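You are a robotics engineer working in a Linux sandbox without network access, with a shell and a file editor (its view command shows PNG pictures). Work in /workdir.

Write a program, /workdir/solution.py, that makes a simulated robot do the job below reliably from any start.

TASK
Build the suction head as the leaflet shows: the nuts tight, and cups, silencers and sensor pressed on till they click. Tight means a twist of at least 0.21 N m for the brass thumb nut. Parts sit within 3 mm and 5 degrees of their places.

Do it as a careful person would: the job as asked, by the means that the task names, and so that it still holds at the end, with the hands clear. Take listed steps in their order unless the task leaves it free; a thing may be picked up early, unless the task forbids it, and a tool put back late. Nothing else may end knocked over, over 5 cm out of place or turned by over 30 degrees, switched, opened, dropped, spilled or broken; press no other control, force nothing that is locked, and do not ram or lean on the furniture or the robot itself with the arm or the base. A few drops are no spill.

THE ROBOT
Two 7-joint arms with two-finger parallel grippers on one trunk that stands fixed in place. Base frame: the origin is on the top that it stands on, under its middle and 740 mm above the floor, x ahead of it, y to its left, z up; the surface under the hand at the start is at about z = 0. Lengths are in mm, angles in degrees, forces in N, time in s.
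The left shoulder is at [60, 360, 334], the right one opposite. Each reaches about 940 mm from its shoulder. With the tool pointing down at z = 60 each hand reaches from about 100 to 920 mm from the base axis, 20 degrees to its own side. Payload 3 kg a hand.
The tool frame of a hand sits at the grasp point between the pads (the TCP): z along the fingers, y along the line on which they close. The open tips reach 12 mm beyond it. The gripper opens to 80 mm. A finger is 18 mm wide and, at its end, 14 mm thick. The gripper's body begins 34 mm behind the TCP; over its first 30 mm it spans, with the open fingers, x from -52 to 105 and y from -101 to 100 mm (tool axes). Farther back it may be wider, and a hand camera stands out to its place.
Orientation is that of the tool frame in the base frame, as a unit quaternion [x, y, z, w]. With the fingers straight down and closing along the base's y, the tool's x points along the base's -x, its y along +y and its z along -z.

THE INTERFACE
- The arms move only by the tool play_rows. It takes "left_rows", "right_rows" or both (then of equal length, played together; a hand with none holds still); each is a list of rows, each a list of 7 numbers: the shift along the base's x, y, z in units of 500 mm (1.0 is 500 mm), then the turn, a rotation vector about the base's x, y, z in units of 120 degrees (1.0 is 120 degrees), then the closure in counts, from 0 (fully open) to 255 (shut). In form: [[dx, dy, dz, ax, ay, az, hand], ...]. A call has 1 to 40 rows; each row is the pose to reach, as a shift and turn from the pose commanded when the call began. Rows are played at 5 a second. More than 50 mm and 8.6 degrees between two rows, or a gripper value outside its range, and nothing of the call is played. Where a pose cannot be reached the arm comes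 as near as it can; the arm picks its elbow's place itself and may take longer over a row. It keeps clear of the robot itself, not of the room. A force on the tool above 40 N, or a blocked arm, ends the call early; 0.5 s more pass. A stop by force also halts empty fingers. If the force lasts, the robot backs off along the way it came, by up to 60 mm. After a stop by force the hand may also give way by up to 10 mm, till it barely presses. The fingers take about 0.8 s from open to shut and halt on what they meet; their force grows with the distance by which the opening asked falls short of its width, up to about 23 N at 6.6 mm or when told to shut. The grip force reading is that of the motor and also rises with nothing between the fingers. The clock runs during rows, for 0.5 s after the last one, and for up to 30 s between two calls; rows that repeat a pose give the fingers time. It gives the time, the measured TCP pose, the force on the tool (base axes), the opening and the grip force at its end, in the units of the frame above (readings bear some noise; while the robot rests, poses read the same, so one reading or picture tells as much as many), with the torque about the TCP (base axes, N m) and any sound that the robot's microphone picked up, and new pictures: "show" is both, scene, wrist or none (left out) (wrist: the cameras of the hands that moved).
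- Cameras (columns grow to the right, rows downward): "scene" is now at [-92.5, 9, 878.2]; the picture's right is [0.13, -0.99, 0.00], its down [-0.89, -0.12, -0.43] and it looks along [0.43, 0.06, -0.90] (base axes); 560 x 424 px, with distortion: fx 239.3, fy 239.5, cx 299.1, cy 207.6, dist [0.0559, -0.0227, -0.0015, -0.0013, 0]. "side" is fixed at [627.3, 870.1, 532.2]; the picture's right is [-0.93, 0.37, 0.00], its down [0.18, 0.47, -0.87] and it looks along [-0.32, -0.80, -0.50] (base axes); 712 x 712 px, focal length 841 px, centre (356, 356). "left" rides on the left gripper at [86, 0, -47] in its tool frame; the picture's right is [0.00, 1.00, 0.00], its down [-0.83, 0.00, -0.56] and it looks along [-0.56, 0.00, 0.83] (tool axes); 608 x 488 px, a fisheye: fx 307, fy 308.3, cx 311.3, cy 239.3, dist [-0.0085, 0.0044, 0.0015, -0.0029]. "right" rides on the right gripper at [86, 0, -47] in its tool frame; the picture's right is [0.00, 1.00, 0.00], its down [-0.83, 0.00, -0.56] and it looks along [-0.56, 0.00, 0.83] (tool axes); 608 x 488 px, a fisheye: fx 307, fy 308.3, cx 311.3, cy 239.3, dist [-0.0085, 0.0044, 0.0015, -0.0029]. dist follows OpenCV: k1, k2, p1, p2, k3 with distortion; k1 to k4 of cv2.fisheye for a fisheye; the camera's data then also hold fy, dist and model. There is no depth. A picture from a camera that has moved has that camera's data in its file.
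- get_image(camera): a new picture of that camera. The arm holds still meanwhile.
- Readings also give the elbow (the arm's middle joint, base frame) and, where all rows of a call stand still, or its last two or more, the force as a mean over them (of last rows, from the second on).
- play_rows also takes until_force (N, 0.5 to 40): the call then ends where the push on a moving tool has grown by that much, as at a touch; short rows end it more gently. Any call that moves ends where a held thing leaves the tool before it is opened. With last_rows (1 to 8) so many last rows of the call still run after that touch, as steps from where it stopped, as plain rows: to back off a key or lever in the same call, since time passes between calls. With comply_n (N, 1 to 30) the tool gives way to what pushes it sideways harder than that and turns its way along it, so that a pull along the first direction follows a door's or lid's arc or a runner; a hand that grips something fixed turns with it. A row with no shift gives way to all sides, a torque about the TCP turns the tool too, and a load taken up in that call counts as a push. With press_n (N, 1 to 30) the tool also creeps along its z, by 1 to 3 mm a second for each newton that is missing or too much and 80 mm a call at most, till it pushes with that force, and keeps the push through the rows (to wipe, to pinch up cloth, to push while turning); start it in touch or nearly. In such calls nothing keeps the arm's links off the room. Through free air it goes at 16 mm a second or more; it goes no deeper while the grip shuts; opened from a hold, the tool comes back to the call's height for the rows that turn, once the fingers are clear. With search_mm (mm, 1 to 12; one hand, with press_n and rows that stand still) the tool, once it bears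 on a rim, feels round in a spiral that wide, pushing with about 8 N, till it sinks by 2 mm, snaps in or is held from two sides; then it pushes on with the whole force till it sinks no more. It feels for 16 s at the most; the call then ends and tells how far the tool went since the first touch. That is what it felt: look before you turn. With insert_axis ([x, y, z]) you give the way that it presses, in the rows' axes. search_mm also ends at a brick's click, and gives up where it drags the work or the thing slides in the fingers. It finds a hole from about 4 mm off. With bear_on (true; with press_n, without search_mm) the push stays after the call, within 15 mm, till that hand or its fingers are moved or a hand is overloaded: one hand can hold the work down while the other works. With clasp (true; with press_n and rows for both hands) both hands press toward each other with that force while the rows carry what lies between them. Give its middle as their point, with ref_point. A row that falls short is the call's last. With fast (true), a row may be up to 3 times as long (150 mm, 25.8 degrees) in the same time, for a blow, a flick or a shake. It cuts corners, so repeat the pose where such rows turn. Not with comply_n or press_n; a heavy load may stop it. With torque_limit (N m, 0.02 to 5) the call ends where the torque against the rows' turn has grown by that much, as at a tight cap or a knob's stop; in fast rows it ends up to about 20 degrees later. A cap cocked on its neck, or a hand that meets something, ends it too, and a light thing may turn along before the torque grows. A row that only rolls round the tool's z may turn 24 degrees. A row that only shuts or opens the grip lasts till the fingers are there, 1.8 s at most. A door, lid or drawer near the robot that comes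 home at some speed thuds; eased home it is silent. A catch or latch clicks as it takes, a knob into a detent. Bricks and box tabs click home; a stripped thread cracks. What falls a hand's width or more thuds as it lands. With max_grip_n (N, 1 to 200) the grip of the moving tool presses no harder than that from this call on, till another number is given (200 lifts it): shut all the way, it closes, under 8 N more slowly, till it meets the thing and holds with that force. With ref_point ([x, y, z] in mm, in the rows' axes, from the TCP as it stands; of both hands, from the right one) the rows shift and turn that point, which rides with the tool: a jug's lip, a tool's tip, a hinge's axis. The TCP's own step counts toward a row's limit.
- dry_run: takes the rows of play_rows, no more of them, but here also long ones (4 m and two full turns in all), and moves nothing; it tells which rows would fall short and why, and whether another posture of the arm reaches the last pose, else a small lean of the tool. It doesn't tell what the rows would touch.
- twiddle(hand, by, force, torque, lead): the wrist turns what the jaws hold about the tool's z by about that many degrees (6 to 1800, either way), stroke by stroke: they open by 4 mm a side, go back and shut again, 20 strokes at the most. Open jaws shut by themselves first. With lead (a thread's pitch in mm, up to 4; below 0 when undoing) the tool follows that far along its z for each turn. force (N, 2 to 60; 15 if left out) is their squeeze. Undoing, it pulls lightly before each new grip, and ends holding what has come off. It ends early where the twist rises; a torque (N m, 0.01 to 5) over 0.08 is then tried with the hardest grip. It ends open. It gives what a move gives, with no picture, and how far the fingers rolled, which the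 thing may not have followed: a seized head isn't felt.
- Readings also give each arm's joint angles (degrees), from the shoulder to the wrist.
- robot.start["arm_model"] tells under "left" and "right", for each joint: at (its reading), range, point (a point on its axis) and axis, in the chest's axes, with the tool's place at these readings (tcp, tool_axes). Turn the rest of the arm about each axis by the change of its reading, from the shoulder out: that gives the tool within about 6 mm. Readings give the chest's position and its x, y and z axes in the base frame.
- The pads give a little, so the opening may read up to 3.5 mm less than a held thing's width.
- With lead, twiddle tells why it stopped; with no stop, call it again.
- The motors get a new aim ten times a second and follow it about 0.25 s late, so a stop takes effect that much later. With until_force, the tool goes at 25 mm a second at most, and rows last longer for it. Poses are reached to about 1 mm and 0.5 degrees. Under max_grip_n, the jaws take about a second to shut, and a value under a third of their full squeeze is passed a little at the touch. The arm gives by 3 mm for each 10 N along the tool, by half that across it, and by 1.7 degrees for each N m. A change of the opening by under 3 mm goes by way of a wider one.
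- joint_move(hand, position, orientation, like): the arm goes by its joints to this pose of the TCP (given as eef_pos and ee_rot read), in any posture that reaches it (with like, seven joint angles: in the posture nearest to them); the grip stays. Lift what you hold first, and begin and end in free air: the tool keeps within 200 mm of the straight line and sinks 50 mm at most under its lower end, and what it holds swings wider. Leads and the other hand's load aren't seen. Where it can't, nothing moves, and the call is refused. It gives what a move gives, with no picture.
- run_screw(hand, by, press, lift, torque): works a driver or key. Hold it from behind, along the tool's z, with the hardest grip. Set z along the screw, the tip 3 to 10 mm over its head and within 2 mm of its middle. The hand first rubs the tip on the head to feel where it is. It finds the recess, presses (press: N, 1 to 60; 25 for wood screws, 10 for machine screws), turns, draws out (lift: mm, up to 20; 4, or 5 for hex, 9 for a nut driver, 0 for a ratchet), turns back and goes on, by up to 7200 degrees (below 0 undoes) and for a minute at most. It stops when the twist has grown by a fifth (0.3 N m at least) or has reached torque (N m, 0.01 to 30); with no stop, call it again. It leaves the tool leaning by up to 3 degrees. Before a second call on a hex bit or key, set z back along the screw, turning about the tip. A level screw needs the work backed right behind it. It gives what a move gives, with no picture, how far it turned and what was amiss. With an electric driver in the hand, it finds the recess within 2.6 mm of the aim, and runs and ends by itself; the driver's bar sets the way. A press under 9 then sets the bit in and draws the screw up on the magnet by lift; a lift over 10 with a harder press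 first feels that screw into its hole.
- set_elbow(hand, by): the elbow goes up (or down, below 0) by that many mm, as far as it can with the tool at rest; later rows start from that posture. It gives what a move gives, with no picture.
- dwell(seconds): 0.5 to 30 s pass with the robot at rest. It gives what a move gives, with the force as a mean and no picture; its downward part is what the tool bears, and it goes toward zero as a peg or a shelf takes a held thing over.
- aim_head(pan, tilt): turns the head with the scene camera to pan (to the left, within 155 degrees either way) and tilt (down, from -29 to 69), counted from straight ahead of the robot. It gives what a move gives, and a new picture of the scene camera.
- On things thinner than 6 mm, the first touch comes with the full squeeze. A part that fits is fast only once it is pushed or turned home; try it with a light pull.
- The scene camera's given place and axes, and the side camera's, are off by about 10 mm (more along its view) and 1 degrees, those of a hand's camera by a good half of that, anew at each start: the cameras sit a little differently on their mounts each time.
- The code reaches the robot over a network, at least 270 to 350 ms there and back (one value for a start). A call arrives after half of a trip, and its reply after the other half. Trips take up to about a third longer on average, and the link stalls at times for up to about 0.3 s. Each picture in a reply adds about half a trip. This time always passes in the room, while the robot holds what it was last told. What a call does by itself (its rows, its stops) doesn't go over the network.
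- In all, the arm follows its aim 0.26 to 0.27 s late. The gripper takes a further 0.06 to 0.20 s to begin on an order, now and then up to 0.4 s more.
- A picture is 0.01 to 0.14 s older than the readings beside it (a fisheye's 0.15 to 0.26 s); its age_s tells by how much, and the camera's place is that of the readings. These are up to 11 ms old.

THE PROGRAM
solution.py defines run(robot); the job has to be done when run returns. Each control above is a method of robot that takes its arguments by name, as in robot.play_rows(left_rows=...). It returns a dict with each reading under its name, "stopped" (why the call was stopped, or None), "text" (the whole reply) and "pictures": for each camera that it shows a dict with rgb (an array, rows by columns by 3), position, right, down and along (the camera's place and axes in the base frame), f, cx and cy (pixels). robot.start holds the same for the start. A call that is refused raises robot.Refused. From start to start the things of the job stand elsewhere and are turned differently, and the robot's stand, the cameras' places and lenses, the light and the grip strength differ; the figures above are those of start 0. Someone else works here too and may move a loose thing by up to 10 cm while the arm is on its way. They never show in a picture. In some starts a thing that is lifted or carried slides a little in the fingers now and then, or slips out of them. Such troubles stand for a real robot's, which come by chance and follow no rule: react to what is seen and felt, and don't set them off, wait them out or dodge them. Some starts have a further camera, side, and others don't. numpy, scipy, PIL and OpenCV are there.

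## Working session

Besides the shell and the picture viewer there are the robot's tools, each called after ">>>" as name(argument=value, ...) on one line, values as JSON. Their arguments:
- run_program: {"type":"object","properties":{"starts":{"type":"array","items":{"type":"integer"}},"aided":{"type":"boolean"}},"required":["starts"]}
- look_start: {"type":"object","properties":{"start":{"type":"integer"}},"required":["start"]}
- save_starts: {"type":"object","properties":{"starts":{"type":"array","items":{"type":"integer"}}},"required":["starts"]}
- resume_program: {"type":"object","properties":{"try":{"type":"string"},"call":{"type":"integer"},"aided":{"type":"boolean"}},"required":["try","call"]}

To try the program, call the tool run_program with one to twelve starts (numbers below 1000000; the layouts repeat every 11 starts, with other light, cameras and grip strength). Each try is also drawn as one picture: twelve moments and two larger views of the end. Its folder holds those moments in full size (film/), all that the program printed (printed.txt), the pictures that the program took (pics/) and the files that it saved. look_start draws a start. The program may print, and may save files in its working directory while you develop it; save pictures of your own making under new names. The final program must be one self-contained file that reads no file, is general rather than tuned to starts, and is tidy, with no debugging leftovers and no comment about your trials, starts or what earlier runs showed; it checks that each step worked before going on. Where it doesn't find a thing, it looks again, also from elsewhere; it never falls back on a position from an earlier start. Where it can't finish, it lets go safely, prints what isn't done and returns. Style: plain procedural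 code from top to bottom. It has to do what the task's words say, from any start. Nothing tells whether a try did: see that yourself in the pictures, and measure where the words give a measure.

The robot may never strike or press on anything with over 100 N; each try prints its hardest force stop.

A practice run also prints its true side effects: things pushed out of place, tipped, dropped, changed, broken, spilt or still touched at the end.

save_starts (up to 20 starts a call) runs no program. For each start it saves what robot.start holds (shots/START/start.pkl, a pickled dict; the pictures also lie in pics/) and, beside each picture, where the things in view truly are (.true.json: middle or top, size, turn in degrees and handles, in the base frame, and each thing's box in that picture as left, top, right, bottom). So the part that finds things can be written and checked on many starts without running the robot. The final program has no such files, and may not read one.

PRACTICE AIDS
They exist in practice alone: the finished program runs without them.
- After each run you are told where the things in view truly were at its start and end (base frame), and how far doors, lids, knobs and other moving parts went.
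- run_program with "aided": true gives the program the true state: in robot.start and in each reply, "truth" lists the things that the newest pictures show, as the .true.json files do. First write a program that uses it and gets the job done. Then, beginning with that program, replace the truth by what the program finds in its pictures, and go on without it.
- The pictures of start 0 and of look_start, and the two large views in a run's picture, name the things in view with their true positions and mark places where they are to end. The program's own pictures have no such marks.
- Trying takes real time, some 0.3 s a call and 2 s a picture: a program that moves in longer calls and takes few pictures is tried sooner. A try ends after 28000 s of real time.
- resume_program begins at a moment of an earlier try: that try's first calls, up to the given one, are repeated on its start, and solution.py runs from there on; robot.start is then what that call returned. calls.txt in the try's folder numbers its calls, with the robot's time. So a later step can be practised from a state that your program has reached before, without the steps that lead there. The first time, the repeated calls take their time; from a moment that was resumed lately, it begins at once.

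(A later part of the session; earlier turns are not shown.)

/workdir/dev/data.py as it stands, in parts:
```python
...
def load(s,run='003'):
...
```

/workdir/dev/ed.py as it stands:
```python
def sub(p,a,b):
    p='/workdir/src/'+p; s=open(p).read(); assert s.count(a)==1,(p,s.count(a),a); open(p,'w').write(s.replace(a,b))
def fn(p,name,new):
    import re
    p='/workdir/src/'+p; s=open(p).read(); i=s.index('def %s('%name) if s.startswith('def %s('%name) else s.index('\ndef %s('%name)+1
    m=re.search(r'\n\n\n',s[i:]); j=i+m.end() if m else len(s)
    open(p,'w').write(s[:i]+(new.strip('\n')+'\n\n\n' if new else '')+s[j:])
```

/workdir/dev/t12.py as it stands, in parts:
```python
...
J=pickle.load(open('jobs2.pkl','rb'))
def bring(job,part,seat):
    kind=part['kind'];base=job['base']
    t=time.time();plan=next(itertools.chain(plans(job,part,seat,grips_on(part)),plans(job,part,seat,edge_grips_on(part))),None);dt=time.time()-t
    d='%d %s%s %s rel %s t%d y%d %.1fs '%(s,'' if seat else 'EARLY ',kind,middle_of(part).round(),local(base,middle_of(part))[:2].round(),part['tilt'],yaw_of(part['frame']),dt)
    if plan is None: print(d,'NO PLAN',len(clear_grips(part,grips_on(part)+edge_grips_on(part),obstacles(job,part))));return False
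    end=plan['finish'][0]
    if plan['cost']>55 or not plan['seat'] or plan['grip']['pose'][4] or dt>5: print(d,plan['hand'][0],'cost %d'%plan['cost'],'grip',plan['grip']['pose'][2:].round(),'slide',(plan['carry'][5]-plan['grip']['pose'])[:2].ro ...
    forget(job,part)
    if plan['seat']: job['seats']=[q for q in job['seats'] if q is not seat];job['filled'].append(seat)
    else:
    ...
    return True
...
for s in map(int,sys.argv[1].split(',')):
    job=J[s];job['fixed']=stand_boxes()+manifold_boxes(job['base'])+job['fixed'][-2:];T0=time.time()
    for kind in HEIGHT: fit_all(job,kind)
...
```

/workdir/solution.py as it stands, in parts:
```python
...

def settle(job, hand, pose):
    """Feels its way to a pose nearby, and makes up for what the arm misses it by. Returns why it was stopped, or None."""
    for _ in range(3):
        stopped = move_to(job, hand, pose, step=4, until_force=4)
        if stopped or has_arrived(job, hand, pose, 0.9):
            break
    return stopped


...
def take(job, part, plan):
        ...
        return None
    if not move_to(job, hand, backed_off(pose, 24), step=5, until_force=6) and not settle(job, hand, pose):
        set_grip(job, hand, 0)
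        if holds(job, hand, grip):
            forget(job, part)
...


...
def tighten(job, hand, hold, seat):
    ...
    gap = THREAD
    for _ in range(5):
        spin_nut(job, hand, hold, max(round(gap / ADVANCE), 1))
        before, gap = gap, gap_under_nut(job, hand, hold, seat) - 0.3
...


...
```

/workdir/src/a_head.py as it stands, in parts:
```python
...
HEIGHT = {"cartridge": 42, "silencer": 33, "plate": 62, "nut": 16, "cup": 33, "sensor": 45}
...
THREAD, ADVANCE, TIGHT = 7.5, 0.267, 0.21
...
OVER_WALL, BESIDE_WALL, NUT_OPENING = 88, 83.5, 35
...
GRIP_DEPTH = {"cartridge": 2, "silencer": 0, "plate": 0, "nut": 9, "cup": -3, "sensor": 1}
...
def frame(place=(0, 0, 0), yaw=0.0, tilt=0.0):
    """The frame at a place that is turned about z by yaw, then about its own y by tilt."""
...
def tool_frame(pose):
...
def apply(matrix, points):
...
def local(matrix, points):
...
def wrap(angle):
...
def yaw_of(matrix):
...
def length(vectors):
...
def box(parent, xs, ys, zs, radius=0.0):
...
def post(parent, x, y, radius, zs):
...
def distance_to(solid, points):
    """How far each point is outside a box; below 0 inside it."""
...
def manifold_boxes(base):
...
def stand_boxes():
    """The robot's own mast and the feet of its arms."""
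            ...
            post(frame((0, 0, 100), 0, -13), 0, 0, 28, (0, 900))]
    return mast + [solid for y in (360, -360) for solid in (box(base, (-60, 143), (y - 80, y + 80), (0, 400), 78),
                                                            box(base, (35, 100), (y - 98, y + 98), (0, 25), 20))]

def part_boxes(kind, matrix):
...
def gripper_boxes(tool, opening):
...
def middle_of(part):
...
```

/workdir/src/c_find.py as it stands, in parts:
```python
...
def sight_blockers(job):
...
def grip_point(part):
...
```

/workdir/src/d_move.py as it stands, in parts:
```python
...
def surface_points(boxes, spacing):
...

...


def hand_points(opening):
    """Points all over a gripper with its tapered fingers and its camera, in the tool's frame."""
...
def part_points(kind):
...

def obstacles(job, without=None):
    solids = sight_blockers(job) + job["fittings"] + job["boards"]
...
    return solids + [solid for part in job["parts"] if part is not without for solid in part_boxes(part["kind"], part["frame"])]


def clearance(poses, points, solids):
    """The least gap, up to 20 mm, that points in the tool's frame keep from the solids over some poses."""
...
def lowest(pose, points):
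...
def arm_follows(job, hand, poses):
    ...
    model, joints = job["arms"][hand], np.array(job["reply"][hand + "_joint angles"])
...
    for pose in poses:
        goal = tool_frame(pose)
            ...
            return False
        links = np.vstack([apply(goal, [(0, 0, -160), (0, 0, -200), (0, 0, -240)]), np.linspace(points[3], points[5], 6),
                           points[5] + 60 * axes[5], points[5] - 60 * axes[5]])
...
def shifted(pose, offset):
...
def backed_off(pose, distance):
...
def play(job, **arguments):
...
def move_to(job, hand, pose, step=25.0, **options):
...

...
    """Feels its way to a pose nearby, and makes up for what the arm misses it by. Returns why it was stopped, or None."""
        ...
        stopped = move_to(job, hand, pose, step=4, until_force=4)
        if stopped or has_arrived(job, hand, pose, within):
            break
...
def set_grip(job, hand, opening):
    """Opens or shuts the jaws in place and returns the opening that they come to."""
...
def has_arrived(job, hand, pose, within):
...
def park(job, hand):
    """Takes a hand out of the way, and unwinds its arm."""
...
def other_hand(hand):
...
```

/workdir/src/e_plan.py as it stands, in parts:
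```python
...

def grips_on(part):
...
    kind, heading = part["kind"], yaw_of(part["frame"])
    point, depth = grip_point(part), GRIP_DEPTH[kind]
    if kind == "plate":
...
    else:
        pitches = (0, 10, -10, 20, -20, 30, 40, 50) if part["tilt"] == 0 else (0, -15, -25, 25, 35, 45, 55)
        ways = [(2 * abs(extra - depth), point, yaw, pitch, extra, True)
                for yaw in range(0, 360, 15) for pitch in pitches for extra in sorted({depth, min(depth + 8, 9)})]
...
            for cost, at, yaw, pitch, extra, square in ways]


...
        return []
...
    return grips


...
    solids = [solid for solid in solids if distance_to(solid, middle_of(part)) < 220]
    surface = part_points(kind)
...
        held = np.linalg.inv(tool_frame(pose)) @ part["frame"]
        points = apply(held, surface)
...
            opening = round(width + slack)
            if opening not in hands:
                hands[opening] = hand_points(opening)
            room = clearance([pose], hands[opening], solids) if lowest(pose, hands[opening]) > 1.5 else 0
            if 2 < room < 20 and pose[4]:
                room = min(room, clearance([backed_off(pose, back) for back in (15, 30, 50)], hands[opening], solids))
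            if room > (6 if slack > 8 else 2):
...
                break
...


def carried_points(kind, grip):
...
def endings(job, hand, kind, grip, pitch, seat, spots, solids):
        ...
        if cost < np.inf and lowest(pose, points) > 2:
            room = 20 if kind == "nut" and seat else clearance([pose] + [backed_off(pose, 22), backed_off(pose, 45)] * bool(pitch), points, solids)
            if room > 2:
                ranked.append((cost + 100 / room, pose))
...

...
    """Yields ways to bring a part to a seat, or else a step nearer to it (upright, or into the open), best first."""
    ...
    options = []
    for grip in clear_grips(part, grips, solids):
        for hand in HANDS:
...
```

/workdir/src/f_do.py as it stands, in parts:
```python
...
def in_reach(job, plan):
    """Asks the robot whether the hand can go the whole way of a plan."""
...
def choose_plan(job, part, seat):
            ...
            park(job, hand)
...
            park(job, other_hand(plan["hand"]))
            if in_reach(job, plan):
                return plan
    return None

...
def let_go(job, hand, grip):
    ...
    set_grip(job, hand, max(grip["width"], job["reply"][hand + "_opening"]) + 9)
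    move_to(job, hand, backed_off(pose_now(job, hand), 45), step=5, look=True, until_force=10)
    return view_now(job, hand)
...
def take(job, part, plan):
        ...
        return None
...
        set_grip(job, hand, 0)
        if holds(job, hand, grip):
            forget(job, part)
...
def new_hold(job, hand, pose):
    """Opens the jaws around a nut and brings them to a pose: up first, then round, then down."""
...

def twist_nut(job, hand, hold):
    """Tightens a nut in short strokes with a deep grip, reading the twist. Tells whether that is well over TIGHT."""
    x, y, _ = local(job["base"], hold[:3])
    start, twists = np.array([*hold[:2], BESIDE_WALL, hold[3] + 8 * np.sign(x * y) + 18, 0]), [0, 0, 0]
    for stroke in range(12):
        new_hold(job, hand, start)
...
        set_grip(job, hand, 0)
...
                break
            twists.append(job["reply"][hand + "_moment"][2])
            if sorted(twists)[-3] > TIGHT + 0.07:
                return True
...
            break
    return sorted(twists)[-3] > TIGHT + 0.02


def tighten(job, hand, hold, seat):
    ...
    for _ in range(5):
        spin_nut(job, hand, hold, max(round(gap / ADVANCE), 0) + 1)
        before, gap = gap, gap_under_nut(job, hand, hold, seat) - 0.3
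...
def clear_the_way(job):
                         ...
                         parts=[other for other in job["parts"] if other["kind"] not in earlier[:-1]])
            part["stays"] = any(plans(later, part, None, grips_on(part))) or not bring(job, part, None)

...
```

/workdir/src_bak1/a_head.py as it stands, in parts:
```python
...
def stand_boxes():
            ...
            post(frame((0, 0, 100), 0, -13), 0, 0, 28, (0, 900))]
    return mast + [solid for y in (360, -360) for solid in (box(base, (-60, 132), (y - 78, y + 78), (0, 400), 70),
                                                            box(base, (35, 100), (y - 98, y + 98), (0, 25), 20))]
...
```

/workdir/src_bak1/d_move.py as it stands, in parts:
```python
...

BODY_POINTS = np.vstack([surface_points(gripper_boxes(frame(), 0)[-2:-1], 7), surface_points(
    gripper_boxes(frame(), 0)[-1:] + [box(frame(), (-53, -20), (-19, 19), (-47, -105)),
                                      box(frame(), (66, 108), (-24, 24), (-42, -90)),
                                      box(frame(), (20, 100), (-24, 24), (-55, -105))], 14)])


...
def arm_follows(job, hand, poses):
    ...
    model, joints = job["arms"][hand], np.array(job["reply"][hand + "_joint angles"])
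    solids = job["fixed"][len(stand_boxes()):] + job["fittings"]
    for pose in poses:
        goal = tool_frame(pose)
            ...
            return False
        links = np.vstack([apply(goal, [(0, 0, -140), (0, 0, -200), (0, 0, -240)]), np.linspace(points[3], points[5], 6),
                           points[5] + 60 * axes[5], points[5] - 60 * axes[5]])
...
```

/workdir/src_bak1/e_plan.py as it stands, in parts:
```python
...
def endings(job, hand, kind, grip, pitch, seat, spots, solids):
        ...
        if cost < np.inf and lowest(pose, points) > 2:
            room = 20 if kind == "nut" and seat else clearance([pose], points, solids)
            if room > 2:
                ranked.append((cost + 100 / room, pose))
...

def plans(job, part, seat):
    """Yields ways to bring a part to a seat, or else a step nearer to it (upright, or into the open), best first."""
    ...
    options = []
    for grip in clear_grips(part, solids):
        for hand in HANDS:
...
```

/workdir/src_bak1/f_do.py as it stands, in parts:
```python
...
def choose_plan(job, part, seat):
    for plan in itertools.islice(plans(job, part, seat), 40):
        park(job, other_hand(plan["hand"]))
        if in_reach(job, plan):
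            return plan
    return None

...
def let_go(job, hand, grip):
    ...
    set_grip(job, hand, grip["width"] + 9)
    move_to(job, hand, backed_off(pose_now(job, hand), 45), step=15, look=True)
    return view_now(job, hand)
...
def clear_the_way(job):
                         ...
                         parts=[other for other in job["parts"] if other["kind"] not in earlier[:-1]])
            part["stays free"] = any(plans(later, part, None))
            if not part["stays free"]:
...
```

View /workdir/v/a.png

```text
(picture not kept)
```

```bash
cd /workdir/dev; grep -n "40, 64\|(-60, 60), (-156" ../src/a_head.py; grep -n "np.interp" ../src/d_move.py; python - <<'EOF'
from ed import *
sub('a_head.py','''(box(base, (-60, 132), (y - 78, y + 78), (0, 400), 70),''','''(box(base, (-60, 143), (y - 80, y + 80), (0, 400), 78),''')
sub('d_move.py','''BODY_POINTS = np.vstack([surface_points(gripper_boxes(frame(), 0)[-2:-1], 7), surface_points(
    gripper_boxes(frame(), 0)[-1:] + [box(frame(), (-53, -20), (-19, 19), (-47, -105)),
                                      box(frame(), (66, 108), (-24, 24), (-42, -90)),
                                      box(frame(), (20, 100), (-24, 24), (-55, -105))], 14)])
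''','''# The gripper's body, the flange above it, the cable's plug, and the camera with its bracket.
BODY_POINTS = np.vstack([surface_points([box(frame(), xs, (-wide, wide), zs)], spacing) for xs, wide, zs, spacing in (
    ((-21, 21), 101, (-34, -48), 7), ((-23, 23), 103, (-55, -105), 17), ((-31, 31), 55, (-55, -105), 17),
    ((-40, 40), 95, (-112, -150), 20), ((-53, -20), 19, (-45, -105), 14), ((66, 108), 24, (-42, -90), 14),
    ((20, 100), 24, (-55, -105), 17))])
''')
fn('d_move.py','obstacles','''
def obstacles(job, without=None):
    solids = sight_blockers(job) + job["fittings"] + job["boards"]
    for matrix, half, _ in job["boards"]:
        xs, ys = (66 * (np.arange(count) - (count - 1) / 2) for count in np.rint(half[:2] / 33))
        solids += [post(matrix, x, y, 8, (4, 13)) for x in xs for y in ys if min(half[:2]) > 35]
    return solids + [solid for part in job["parts"] if part is not without for solid in part_boxes(part["kind"], part["frame"])]
''')
sub('d_move.py','''    solids = job["fixed"][len(stand_boxes()):] + job["fittings"]
''','''    solids = sight_blockers(job)[len(stand_boxes()):] + job["fittings"]
''')
sub('d_move.py','[(0, 0, -140), (0, 0, -200), (0, 0, -240)]','[(0, 0, -160), (0, 0, -200), (0, 0, -240)]')
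fn('e_plan.py','grips_on','''
def grips_on(part):
    """The ways to lay the pads on a part. A square grip holds it well enough to be turned or fitted."""
    kind, heading = part["kind"], yaw_of(part["frame"])
    point, depth = grip_point(part), GRIP_DEPTH[kind]
    if kind == "plate":
        ways = [(cost + 3 * extra, apply(part["frame"], (30, side * aside, 54)), heading + turn, pitch, extra, extra < 10 and aside < 30)
                for turn in (90, -90) for pitch in (0, 15, -15, 30) for extra in (0, 8, 16.5)
                for side, aside, cost in ((1, 0, 0), (1, 26, 20), (-1, 26, 20), (1, 48, 90), (-1, 48, 90))]
    elif part["tilt"] % 180:
        ways = [(cost + extra, at, heading + turn, pitch, extra, True) for cost, at in ((0, point), (8, middle_of(part)))
                for turn in (0, 180) for pitch in range(-30, 56, 5) for extra in ((-7, -3, 1, 5) if kind == "cup" else (1, 5, 9))]
        ways += [(8 + extra, middle_of(part), heading + turn, pitch, extra, False)
                 for turn in range(0, 360, 30) for pitch in (0, 20, -20, 35, 50) for extra in (2, 8)]
    else:
        pitches = (0, 10, -10, 20, -20, 30, 40, 50) if part["tilt"] == 0 else (0, -15, -25, 25, 35, 45, 55)
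        ways = [(2 * abs(extra - depth), point, yaw, pitch, extra, True)
                for yaw in range(0, 360, 15) for pitch in pitches for extra in sorted({depth, min(depth + 8, 9)})]
    return [{"cost": cost, "pose": backed_off(np.array([*at, yaw, pitch]), extra), "square": square, "slacks": (16, 8), "creep": 0}
            for cost, at, yaw, pitch, extra, square in ways]


def edge_grips_on(part):
    """Ways to get a standing part out of a corner: the fingers come down beside it and creep on, to pinch it with their edges."""
    if part["kind"] == "plate" or part["tilt"] != 0:
        return []
    top, grips = apply(part["frame"], (0, 0, HEIGHT[part["kind"]] - 4)), []
    for yaw, pitch in itertools.product(range(0, 360, 4), (5, 10, 15, 25, -5, -10, -15)):
        pose, side = np.array([0, 0, 0, yaw, pitch]), np.sign(pitch)
        pose = shifted(pose, top - apply(tool_frame(pose), (12 * side, 0, 8.5)))
        grips.append({"cost": 0, "pose": pose, "square": False, "slacks": (4.5,), "creep": -7.5 * side})
    return grips
''')
fn('e_plan.py','clear_grips','''
def clear_grips(part, grips, solids):
    """Those of the grips on a part for which the open hand has room."""
    kind, clear, hands = part["kind"], [], {}
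    solids = [solid for solid in solids if distance_to(solid, middle_of(part)) < 220]
    surface = part_points(kind)
    for grip in grips:
        pose = grip["pose"]
        held = np.linalg.inv(tool_frame(pose)) @ part["frame"]
        points = apply(held, surface)
        width = 2 * np.abs(points[(np.abs(points[:, 0]) < 13) & (points[:, 2] < 13), 1]).max(initial=2)
        for slack in grip["slacks"]:
            opening = round(width + slack)
            if opening not in hands:
                hands[opening] = hand_points(opening)
            room = clearance([pose], hands[opening], solids) if lowest(pose, hands[opening]) > 1.5 else 0
            if 2 < room < 20 and pose[4]:
                room = min(room, clearance([backed_off(pose, back) for back in (15, 30, 50)], hands[opening], solids))
            if room > (6 if slack > 8 else 2):
                clear.append(dict(grip, cost=grip["cost"] + 150 / room + (16 - slack) / 2, held=held, width=width, opening=opening))
                break
    return clear
''')
sub('e_plan.py','''else clearance([pose], points, solids)
''','''else clearance([pose] + [backed_off(pose, 22), backed_off(pose, 45)] * bool(pitch), points, solids)
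''')
sub('e_plan.py','def plans(job, part, seat):','def plans(job, part, seat, grips):')
sub('e_plan.py','in clear_grips(part, solids):','in clear_grips(part, grips, solids):')
sub('f_do.py','''    for plan in itertools.islice(plans(job, part, seat), 40):
        park(job, other_hand(plan["hand"]))
        if in_reach(job, plan):
            return plan
''','''    for grips in (grips_on(part), edge_grips_on(part)):
        for plan in itertools.islice(plans(job, part, seat, grips), 40):
            park(job, other_hand(plan["hand"]))
            if in_reach(job, plan):
                return plan
''')
sub('f_do.py','any(plans(later, part, None))','any(plans(later, part, None, grips_on(part)))')
sub('f_do.py','''    if not move_to(job, hand, backed_off(pose, 24), step=5, until_force=6) and not settle(job, hand, pose):
        set_grip(job, hand, 0)
''','''    if not settle(job, hand, backed_off(pose, 12 if grip["creep"] else 24), (grip["opening"] - grip["width"]) / 7) and not settle(job, hand, pose):
        if grip["creep"]:
            move_to(job, hand, shifted(pose, apply(frame(yaw=pose[3]), (grip["creep"], 0, 0))), step=0.8, until_force=4)
        set_grip(job, hand, 0)
''')
sub('d_move.py','def settle(job, hand, pose):','def settle(job, hand, pose, within=0.9):')
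sub('d_move.py','has_arrived(job, hand, pose, 0.9)','has_arrived(job, hand, pose, within)')
sub('f_do.py','''45), step=15, look=True)''','''45), step=5, look=True, until_force=10)''')
fn('f_do.py','twist_nut','''
def twist_nut(job, hand, hold):
    """Tightens a nut in short strokes with a deep grip, reading the twist. Tells whether that is well over TIGHT."""
    x, y, _ = local(job["base"], hold[:3])
    start, twists = np.array([*hold[:2], BESIDE_WALL, hold[3] + 8 * np.sign(x * y) + 18, 0]), [0, 0, 0]
    for stroke in range(12):
        new_hold(job, hand, start)
        settle(job, hand, start, 0.6)
        set_grip(job, hand, 0)
        for _ in range(9):
            if play(job, **{hand + "_rows": [[0, 0, 0, 0, 0, -4 / 120, 255]]}) or length(job["reply"][hand + "_ft_force"]) > 25:
                break
            twists.append(job["reply"][hand + "_moment"][2])
            if sorted(twists)[-3] > TIGHT + 0.07:
                return True
        if stroke == 2 and max(twists) < 0.15:
            break
    return sorted(twists)[-3] > TIGHT + 0.02
''')
sub('f_do.py','''max(round(gap / ADVANCE), 1))''','''max(round(gap / ADVANCE), 0) + 1)''')
s=open('t12.py').read()
s=s.replace("plan=next(plans(job,part,seat),None)","plan=next(itertools.chain(plans(job,part,seat,grips_on(part)),plans(job,part,seat,edge_grips_on(part))),None)").replace("clear_grips(part,obstacles","clear_grips(part,grips_on(part)+edge_grips_on(part),obstacles").replace("job=J[s];","job=J[s];job['fixed']=stand_boxes()+manifold_boxes(job['base'])+job['fixed'][-2:];")
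open('t12.py','w').write(s)
EOF
(python t12.py 1,2,3,4,5 > /tmp/a.txt 2>&1 &) ; python t12.py 6,7,8,9,10,11 > /tmp/b.txt 2>&1; sleep 5; cat /tmp/a.txt /tmp/b.txt | grep -E "^2 |total|NO PLAN|plate|t70" | cut -c1-200
```

```text
132:    return [box(base, (-60, 60), (-156, 156), (44, MANIFOLD_TOP)), box(base, (59, 106), (-52, 52), (40, 64)),
20:    finger[:, 1] = opening / 2 + finger[:, 1] * np.interp(finger[:, 2], (-23, -5.5), (1, 0.55))
1 total 16 []
2 EARLY sensor [397. -19.  22.] rel [ 82. -69.] t0 y0 1.7s  NO PLAN 0
2 nut [ 279. -438.    8.] rel [ -37. -488.] t0 y0 0.3s  r cost 144 grip [ 19. 345.  20.] slide [0. 0.] end [ 523. -450.   19.    0.   20.] table
2 nut [133.  33.   8.] rel [-181.  -17.] t0 y0 0.6s  l cost 151 grip [ 20. 240. -10.] slide [0. 0.] end [ 161. -111.   20.  150.  -10.] table
2 cup [ 41. 229.  16.] rel [-274.  179.] t0 y0 0.4s  r cost 45 grip [ 27.  90. -10.] slide [0. 0.] end [283.  -8.  93.  45. -10.] seat
2 cup [184. 336.  16.] rel [-131.  287.] t70 y171 0.6s  r cost 255 grip [ 26. 171. -25.] slide [0. 0.] end [ 520. -220.   26.   90.  -25.] table
2 cup [ 520. -230.   16.] rel [ 205. -281.] t70 y90 0.5s  r cost 60 grip [ 18. 270.   0.] slide [0. 0.] end [ 540. -286.   30.  270.   63.] table
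2 sensor [397. -19.  22.] rel [ 82. -69.] t0 y0 3.0s  NO PLAN 0
2 total 25 ['sensor']
3 total 15 []
4 total 18 []
5 total 16 []
6 total 17 []
7 EARLY plate [370. 131.  31.] rel [  5. 131.] t0 y89 0.2s  NO PLAN 0
7 plate [370. 131.  31.] rel [  5. 131.] t0 y89 0.2s  NO PLAN 0
7 total 22 ['plate']
8 cup [266. 334.  16.] rel [-99. 434.] t70 y77 1.3s  l cost 72 grip [22. 78. 35.] slide [0. 0.] end [540. 240.  31. 300. -35.] table
8 total 17 []
9 total 19 []
10 plate [ 401. -406.   31.] rel [  36. -206.] t0 y94 0.3s  r cost 229 grip [54.  5.  0.] slide [0. 0.] end [ 489. -691.   54.  330.    0.] table
10 cup [323.  63.  16.] rel [-42. 263.] t70 y-112 0.7s  r cost 84 grip [22. 68.  0.] slide [0. 0.] end [200. -21.  31.  90.  63.] table
10 cup [250. 244.  16.] rel [-115.  444.] t70 y101 0.6s  r cost 170 grip [ 14. 101.   0.] slide [0. 0.] end [546.  50.  14.  60.   0.] table
10 cup [540.  39.  16.] rel [175. 240.] t70 y59 0.5s  l cost 35 grip [ 18. 240. -25.] slide [0. 0.] end [561. 101.  28. 240.  45.] table
10 total 22 []
11 EARLY plate [ 380. -167.   31.] rel [  15. -166.] t0 y-59 0.3s  r cost 139 grip [54. 30.  0.] slide [-29. -51.] end [ 540. -395.   54.    0.    0.] table
11 total 15 []
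```

```bash
cd /workdir/dev; python - <<'EOF'
from ed import *
sub('e_plan.py','''heading + turn, pitch, extra, extra < 10 and aside < 30)
                for turn in (90, -90) for pitch in (0, 15, -15, 30) for extra in (0, 8, 16.5)
                for side, aside, cost in ((1, 0, 0), (1, 26, 20), (-1, 26, 20), (1, 48, 90), (-1, 48, 90))]''','''heading + turn, pitch, extra, aside < 30)
                for turn in (90, -90) for pitch in (0, 15, -15, 30) for extra in (0, 8)
                for side, aside, cost in ((1, 0, 0), (1, 26, 20), (-1, 26, 20), (1, 38, 40), (-1, 38, 40), (1, 48, 90), (-1, 48, 90))]''')
sub('e_plan.py',''', "slacks": (16, 8), "creep": 0}''',''', "slacks": (16, 8)}''')
fn('e_plan.py','edge_grips_on','''
def edge_grips_on(part):
    """Ways to get a standing part out of a corner: the fingers stop just short of it and creep on, to pinch it with their edges."""
    if part["kind"] == "plate":
        return [{"cost": abs(aside), "pose": np.array([*apply(part["frame"], (30, aside, 72.5)), yaw_of(part["frame"]) + turn, 0]),
                 "square": False, "slacks": (16, 14), "creep": (0, 0, -2.5)} for turn in (90, -90) for aside in (0, 26, -26)]
    top, grips = apply(part["frame"], (0, 0, HEIGHT[part["kind"]] - 4)), []
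    for yaw, pitch in itertools.product(range(0, 360, 4), (5, 10, 15, 25, -5, -10, -15)):
        pose, side = np.array([0, 0, 0, yaw, pitch]), np.sign(pitch)
        grips.append({"cost": 0, "pose": shifted(pose, top - apply(tool_frame(pose), (12 * side, 0, 8.5))), "square": False,
                      "slacks": (4.5,), "creep": apply(frame(yaw=yaw), (-7.5 * side, 0, 0))})
    return grips if part["tilt"] == 0 else []
''')
sub('e_plan.py','(6 if slack > 8 else 2)','(6 if slack == 16 else 2)')
sub('f_do.py','''    if not settle(job, hand, backed_off(pose, 12 if grip["creep"] else 24), (grip["opening"] - grip["width"]) / 7) and not settle(job, hand, pose):
        if grip["creep"]:
            move_to(job, hand, shifted(pose, apply(frame(yaw=pose[3]), (grip["creep"], 0, 0))), step=0.8, until_force=4)
''','''    above = backed_off(pose, 14 if "creep" in grip else 24)
    if not settle(job, hand, above, (grip["opening"] - grip["width"]) / 7) and not settle(job, hand, pose):
        if "creep" in grip:
            move_to(job, hand, shifted(pose, grip["creep"]), step=0.8, until_force=4)
''')
EOF
cat > q.py <<'EOF'
from lib import *
job=pickle.load(open('../runs/019_start24/job.pkl','rb'));job['fixed']=stand_boxes()+manifold_boxes(job['base'])+job['fixed'][-2:]
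part=[p for p in job['parts'] if p['kind']=='cup' and p['tilt']][0];solids=obstacles(job,part)
def show(g,op):
    pose=g['pose'];hp=hand_points(op)
    cl=np.array([[clearance([backed_off(pose,b)],hp,[s]) for s in solids] for b in (0,15,30,50)])
    return cl.min(),(pose.round(),'low %.1f'%lowest(pose,hp),cl.min(1).round(1),[solids[i][0][:3,3].round().tolist() for i in set(cl.argmin(1))])
for g in grips_on(part):
    if abs(wrap(g['pose'][3]+10))<5 and g['pose'][4]>=50 and g['square']: print(*show(g,48)[1])
part=[p for p in job['parts'] if p['kind']=='sensor'][0];solids=obstacles(job,part)
R=[show(g,21) for g in edge_grips_on(part) if abs(wrap(2*(g['pose'][3]+55)))<24]
for r in sorted(R,key=lambda r:-r[0])[:6]: print(*r[1])
EOF
python q.py
```

```text
[167. 339.  17. 351.  50.] low 1.9 [-11.5  -0.   11.4  20. ] [[0.0, 0.0, 22.0], [42.0, 360.0, 200.0]]
[170. 338.  19. 351.  50.] low 4.5 [-8.5  3.  14.5 20. ] [[0.0, 0.0, 22.0], [42.0, 360.0, 200.0]]
[173. 338.  22. 351.  50.] low 7.1 [-5.4  6.1 17.6 20. ] [[0.0, 0.0, 22.0], [42.0, 360.0, 200.0]]
[176. 337.  24. 351.  50.] low 9.6 [-2.3  9.1 20.  20. ] [[0.0, 0.0, 22.0], [42.0, 360.0, 200.0]]
[166. 339.  17. 351.  55.] low -0.6 [-2.2  0.   8.6 17. ] [[315.0, 50.0, 51.0], [42.0, 360.0, 200.0], [298.0, 369.0, 4.0]]
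[170. 338.  19. 351.  55.] low 1.7 [-1.7  2.3 10.9 15.9] [[315.0, 50.0, 51.0], [298.0, 369.0, 4.0]]
[173. 338.  22. 351.  55.] low 4.0 [-4.   4.6 13.2 15.7] [[315.0, 50.0, 51.0], [298.0, 369.0, 4.0]]
[176. 337.  24. 351.  55.] low 6.3 [-1.7  6.9 15.5 16.1] [[315.0, 50.0, 51.0], [298.0, 369.0, 4.0]]
[179. 337.  12. 351.  50.] low -2.7 [-0.7  1.9  8.6 15. ] [[315.0, 50.0, 51.0], [237.0, 328.0, 12.0], [298.0, 369.0, 4.0]]
[182. 336.  14. 351.  50.] low -0.1 [-2.8  1.5 11.1 15.4] [[315.0, 50.0, 51.0], [298.0, 369.0, 4.0]]
[185. 336.  17. 351.  50.] low 2.4 [-2.6  4.1 13.7 16.2] [[315.0, 50.0, 51.0], [298.0, 369.0, 4.0]]
[188. 335.  20. 351.  50.] low 5.0 [-0.1  6.6 15.8 17.4] [[315.0, 50.0, 51.0], [298.0, 369.0, 4.0]]
[179. 337.  12. 351.  55.] low -5.2 [-3.8 -3.4  4.   8.6] [[302.0, 336.0, 12.0], [298.0, 369.0, 4.0]]
[182. 336.  15. 351.  55.] low -2.9 [-4.  -2.3  6.3  9.1] [[302.0, 336.0, 12.0], [298.0, 369.0, 4.0]]
[185. 336.  17. 351.  55.] low -0.6 [-1.7 -0.   8.6 11. ] [[302.0, 336.0, 12.0], [298.0, 369.0, 4.0]]
[189. 335.  19. 351.  55.] low 1.7 [-1.7  2.3  9.1 12.7] [[315.0, 50.0, 51.0], [302.0, 336.0, 12.0], [298.0, 369.0, 4.0]]
[406. -29.  48. 312.   5.] low 35.7 [ 1.6  3.5  5.4 20. ] [[0.0, 0.0, 22.0], [398.0, 50.0, 52.0]]
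[407. -29.  47. 316.  10.] low 33.9 [ 1.2  2.7  5.2 20. ] [[0.0, 0.0, 22.0], [398.0, 50.0, 52.0]]
[406. -28.  48. 316.   5.] low 35.7 [-0.1  2.   4.3 20. ] [[0.0, 0.0, 22.0], [398.0, 50.0, 52.0]]
[405. -29.  48. 308.   5.] low 35.7 [-1.4  5.   6.8 20. ] [[0.0, 0.0, 22.0], [398.0, 50.0, 52.0], [539.0, 42.0, 132.0]]
[406. -29.  47. 312.  10.] low 33.9 [-1.9  3.6  6.6 16.6] [[398.0, 50.0, 52.0], [539.0, 42.0, 132.0]]
[407. -29.  46. 316.  15.] low 32.2 [-2.2  2.2  6.3 12.4] [[398.0, 50.0, 52.0], [539.0, 42.0, 132.0]]
```

```bash
cd /workdir/dev; python - <<'EOF'
from ed import *
sub('e_plan.py','HEIGHT[part["kind"]] - 4)), []','HEIGHT[part["kind"]] - 1.5)), []')
sub('e_plan.py','(12 * side, 0, 8.5)','(10 * side, 0, 8.5)')
sub('e_plan.py','(-7.5 * side, 0, 0)','(-5 * side, 0, 0)')
sub('e_plan.py','range(0, 360, 4), (5, 10, 15, 25, -5, -10, -15)','range(0, 360, 2), (3, 6, 10, 20, -3, -10)')
sub('e_plan.py','if room > (6 if slack == 16 else 2):','if room > (6 if slack == 16 else 0.5 if "creep" in grip else 2):')
sub('e_plan.py','if 2 < room < 20 and','if 0 < room < 20 and')
sub('e_plan.py','(8, middle_of(part)))','(8, middle_of(part) + (0, 0, 5)))')
sub('d_move.py','((-21, 21), 101, (-34, -48), 7)','((-19.5, 19.5), 100, (-34, -48), 7)')
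EOF
python q.py | tail -14; python t12.py 2,7 | cut -c1-200
```

```text
[179. 337.  17. 351.  50.] low 2.3 [-2.8  4.8 13.6 16.9] [[315.0, 50.0, 51.0], [298.0, 369.0, 4.0]]
[182. 336.  19. 351.  50.] low 4.9 [-0.2  6.5 16.1 18. ] [[315.0, 50.0, 51.0], [298.0, 369.0, 4.0]]
[185. 336.  22. 351.  50.] low 7.4 [ 2.4  9.1 17.1 19.4] [[315.0, 50.0, 51.0], [298.0, 369.0, 4.0]]
[188. 335.  25. 351.  50.] low 10.0 [ 4.9 11.6 16.2 20. ] [[315.0, 50.0, 51.0], [0.0, 0.0, 22.0], [298.0, 369.0, 4.0]]
[179. 337.  17. 351.  55.] low -0.2 [-1.3  0.4  9.  12.8] [[302.0, 336.0, 12.0], [298.0, 369.0, 4.0]]
[182. 336.  20. 351.  55.] low 2.1 [-2.1  2.7 11.3 13.8] [[315.0, 50.0, 51.0], [298.0, 369.0, 4.0]]
[185. 336.  22. 351.  55.] low 4.4 [-3.6  5.  12.8 14. ] [[315.0, 50.0, 51.0], [302.0, 336.0, 12.0], [298.0, 369.0, 4.0]]
[189. 335.  24. 351.  55.] low 6.7 [-1.3  7.3 14.  14.6] [[315.0, 50.0, 51.0], [302.0, 336.0, 12.0], [298.0, 369.0, 4.0]]
[403. -28.  51. 306.   3.] low 39.0 [ 2.1  3.1  7.4 20. ] [[315.0, 50.0, 51.0], [398.0, 50.0, 52.0], [0.0, 0.0, 22.0]]
[404. -28.  51. 308.   6.] low 38.0 [ 2.   3.6  7.5 20. ] [[0.0, 0.0, 22.0], [398.0, 50.0, 52.0]]
[404. -28.  51. 308.   3.] low 39.0 [ 1.2  3.1  7.  20. ] [[0.0, 0.0, 22.0], [398.0, 50.0, 52.0]]
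[403. -28.  51. 304.   3.] low 39.0 [ 1.2  2.6  7.9 20. ] [[315.0, 50.0, 51.0], [398.0, 50.0, 52.0], [539.0, 42.0, 132.0], [0.0, 0.0, 22.0]]
[404. -28.  51. 310.   6.] low 38.0 [ 1.1  2.9  7.  20. ] [[0.0, 0.0, 22.0], [398.0, 50.0, 52.0]]
[405. -28.  50. 310.  10.] low 36.8 [ 0.8  3.5  7.7 19.5] [[398.0, 50.0, 52.0], [539.0, 42.0, 132.0]]
2 EARLY plate [ 332. -121.   31.] rel [  17. -171.] t0 y-75 0.3s  r cost 137 grip [54. 14.  0.] slide [ 22. -39.] end [ 540. -365.   54.    0.    0.] table
2 EARLY sensor [397. -19.  22.] rel [ 82. -69.] t0 y0 2.2s  l cost 234 grip [ 51. 306.   3.] slide [0. 0.] end [171. -35.  51. 210.   3.] table
2 nut [ 279. -438.    8.] rel [ -37. -488.] t0 y0 0.3s  r cost 144 grip [ 19. 345.  20.] slide [0. 0.] end [ 523. -450.   19.    0.   20.] table
2 nut [133.  33.   8.] rel [-181.  -17.] t0 y0 0.6s  l cost 149 grip [ 20. 240. -10.] slide [0. 0.] end [ 161. -131.   20.  150.  -10.] table
2 cup [ 41. 229.  16.] rel [-274.  179.] t0 y0 0.4s  r cost 45 grip [ 27.  90. -10.] slide [0. 0.] end [283.  -8.  93.  45. -10.] seat
2 cup [184. 336.  16.] rel [-131.  287.] t70 y171 0.7s  r cost 242 grip [ 26. 171. -15.] slide [0. 0.] end [ 520. -232.   26.   90.  -15.] table
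2 cup [ 520. -230.   16.] rel [ 205. -281.] t70 y90 0.6s  r cost 60 grip [ 18. 270.   0.] slide [0. 0.] end [ 540. -286.   30.  270.   63.] table
2 total 21 []
7 EARLY plate [370. 131.  31.] rel [  5. 131.] t0 y89 0.3s  l cost 189 grip [72. -1.  0.] slide [-30.  51.] end [552. 492.  72.  30.   0.] table
7 silencer [ 448. -133.   16.] rel [  83. -133.] t0 y0 1.1s  r cost 78 grip [ 24. 330.  20.] slide [12.  0.] end [453.  29.  88.   0.  20.] seat
7 nut [ 208. -437.    8.] rel [-157. -437.] t0 y0 0.5s  r cost 153 grip [ 18. 330.  40.] slide [0. 0.] end [ 526. -501.   18.    0.   40.] table
7 nut [138.   4.   8.] rel [-226.    5.] t0 y0 0.5s  l cost 151 grip [ 20. 210. -10.] slide [0. 0.] end [ 161. -160.   20.  210.  -10.] table
7 nut [266. 484.   8.] rel [-99. 485.] t0 y0 0.4s  l cost 145 grip [19. 30. 20.] slide [0. 0.] end [563. 479.  19.   0.  20.] table
7 cup [ 64. 237.  16.] rel [-300.  238.] t0 y0 0.4s  r cost 55 grip [ 27.  90. -20.] slide [0. 0.] end [334.   0.  93.  45. -20.] seat
7 total 22 []
```

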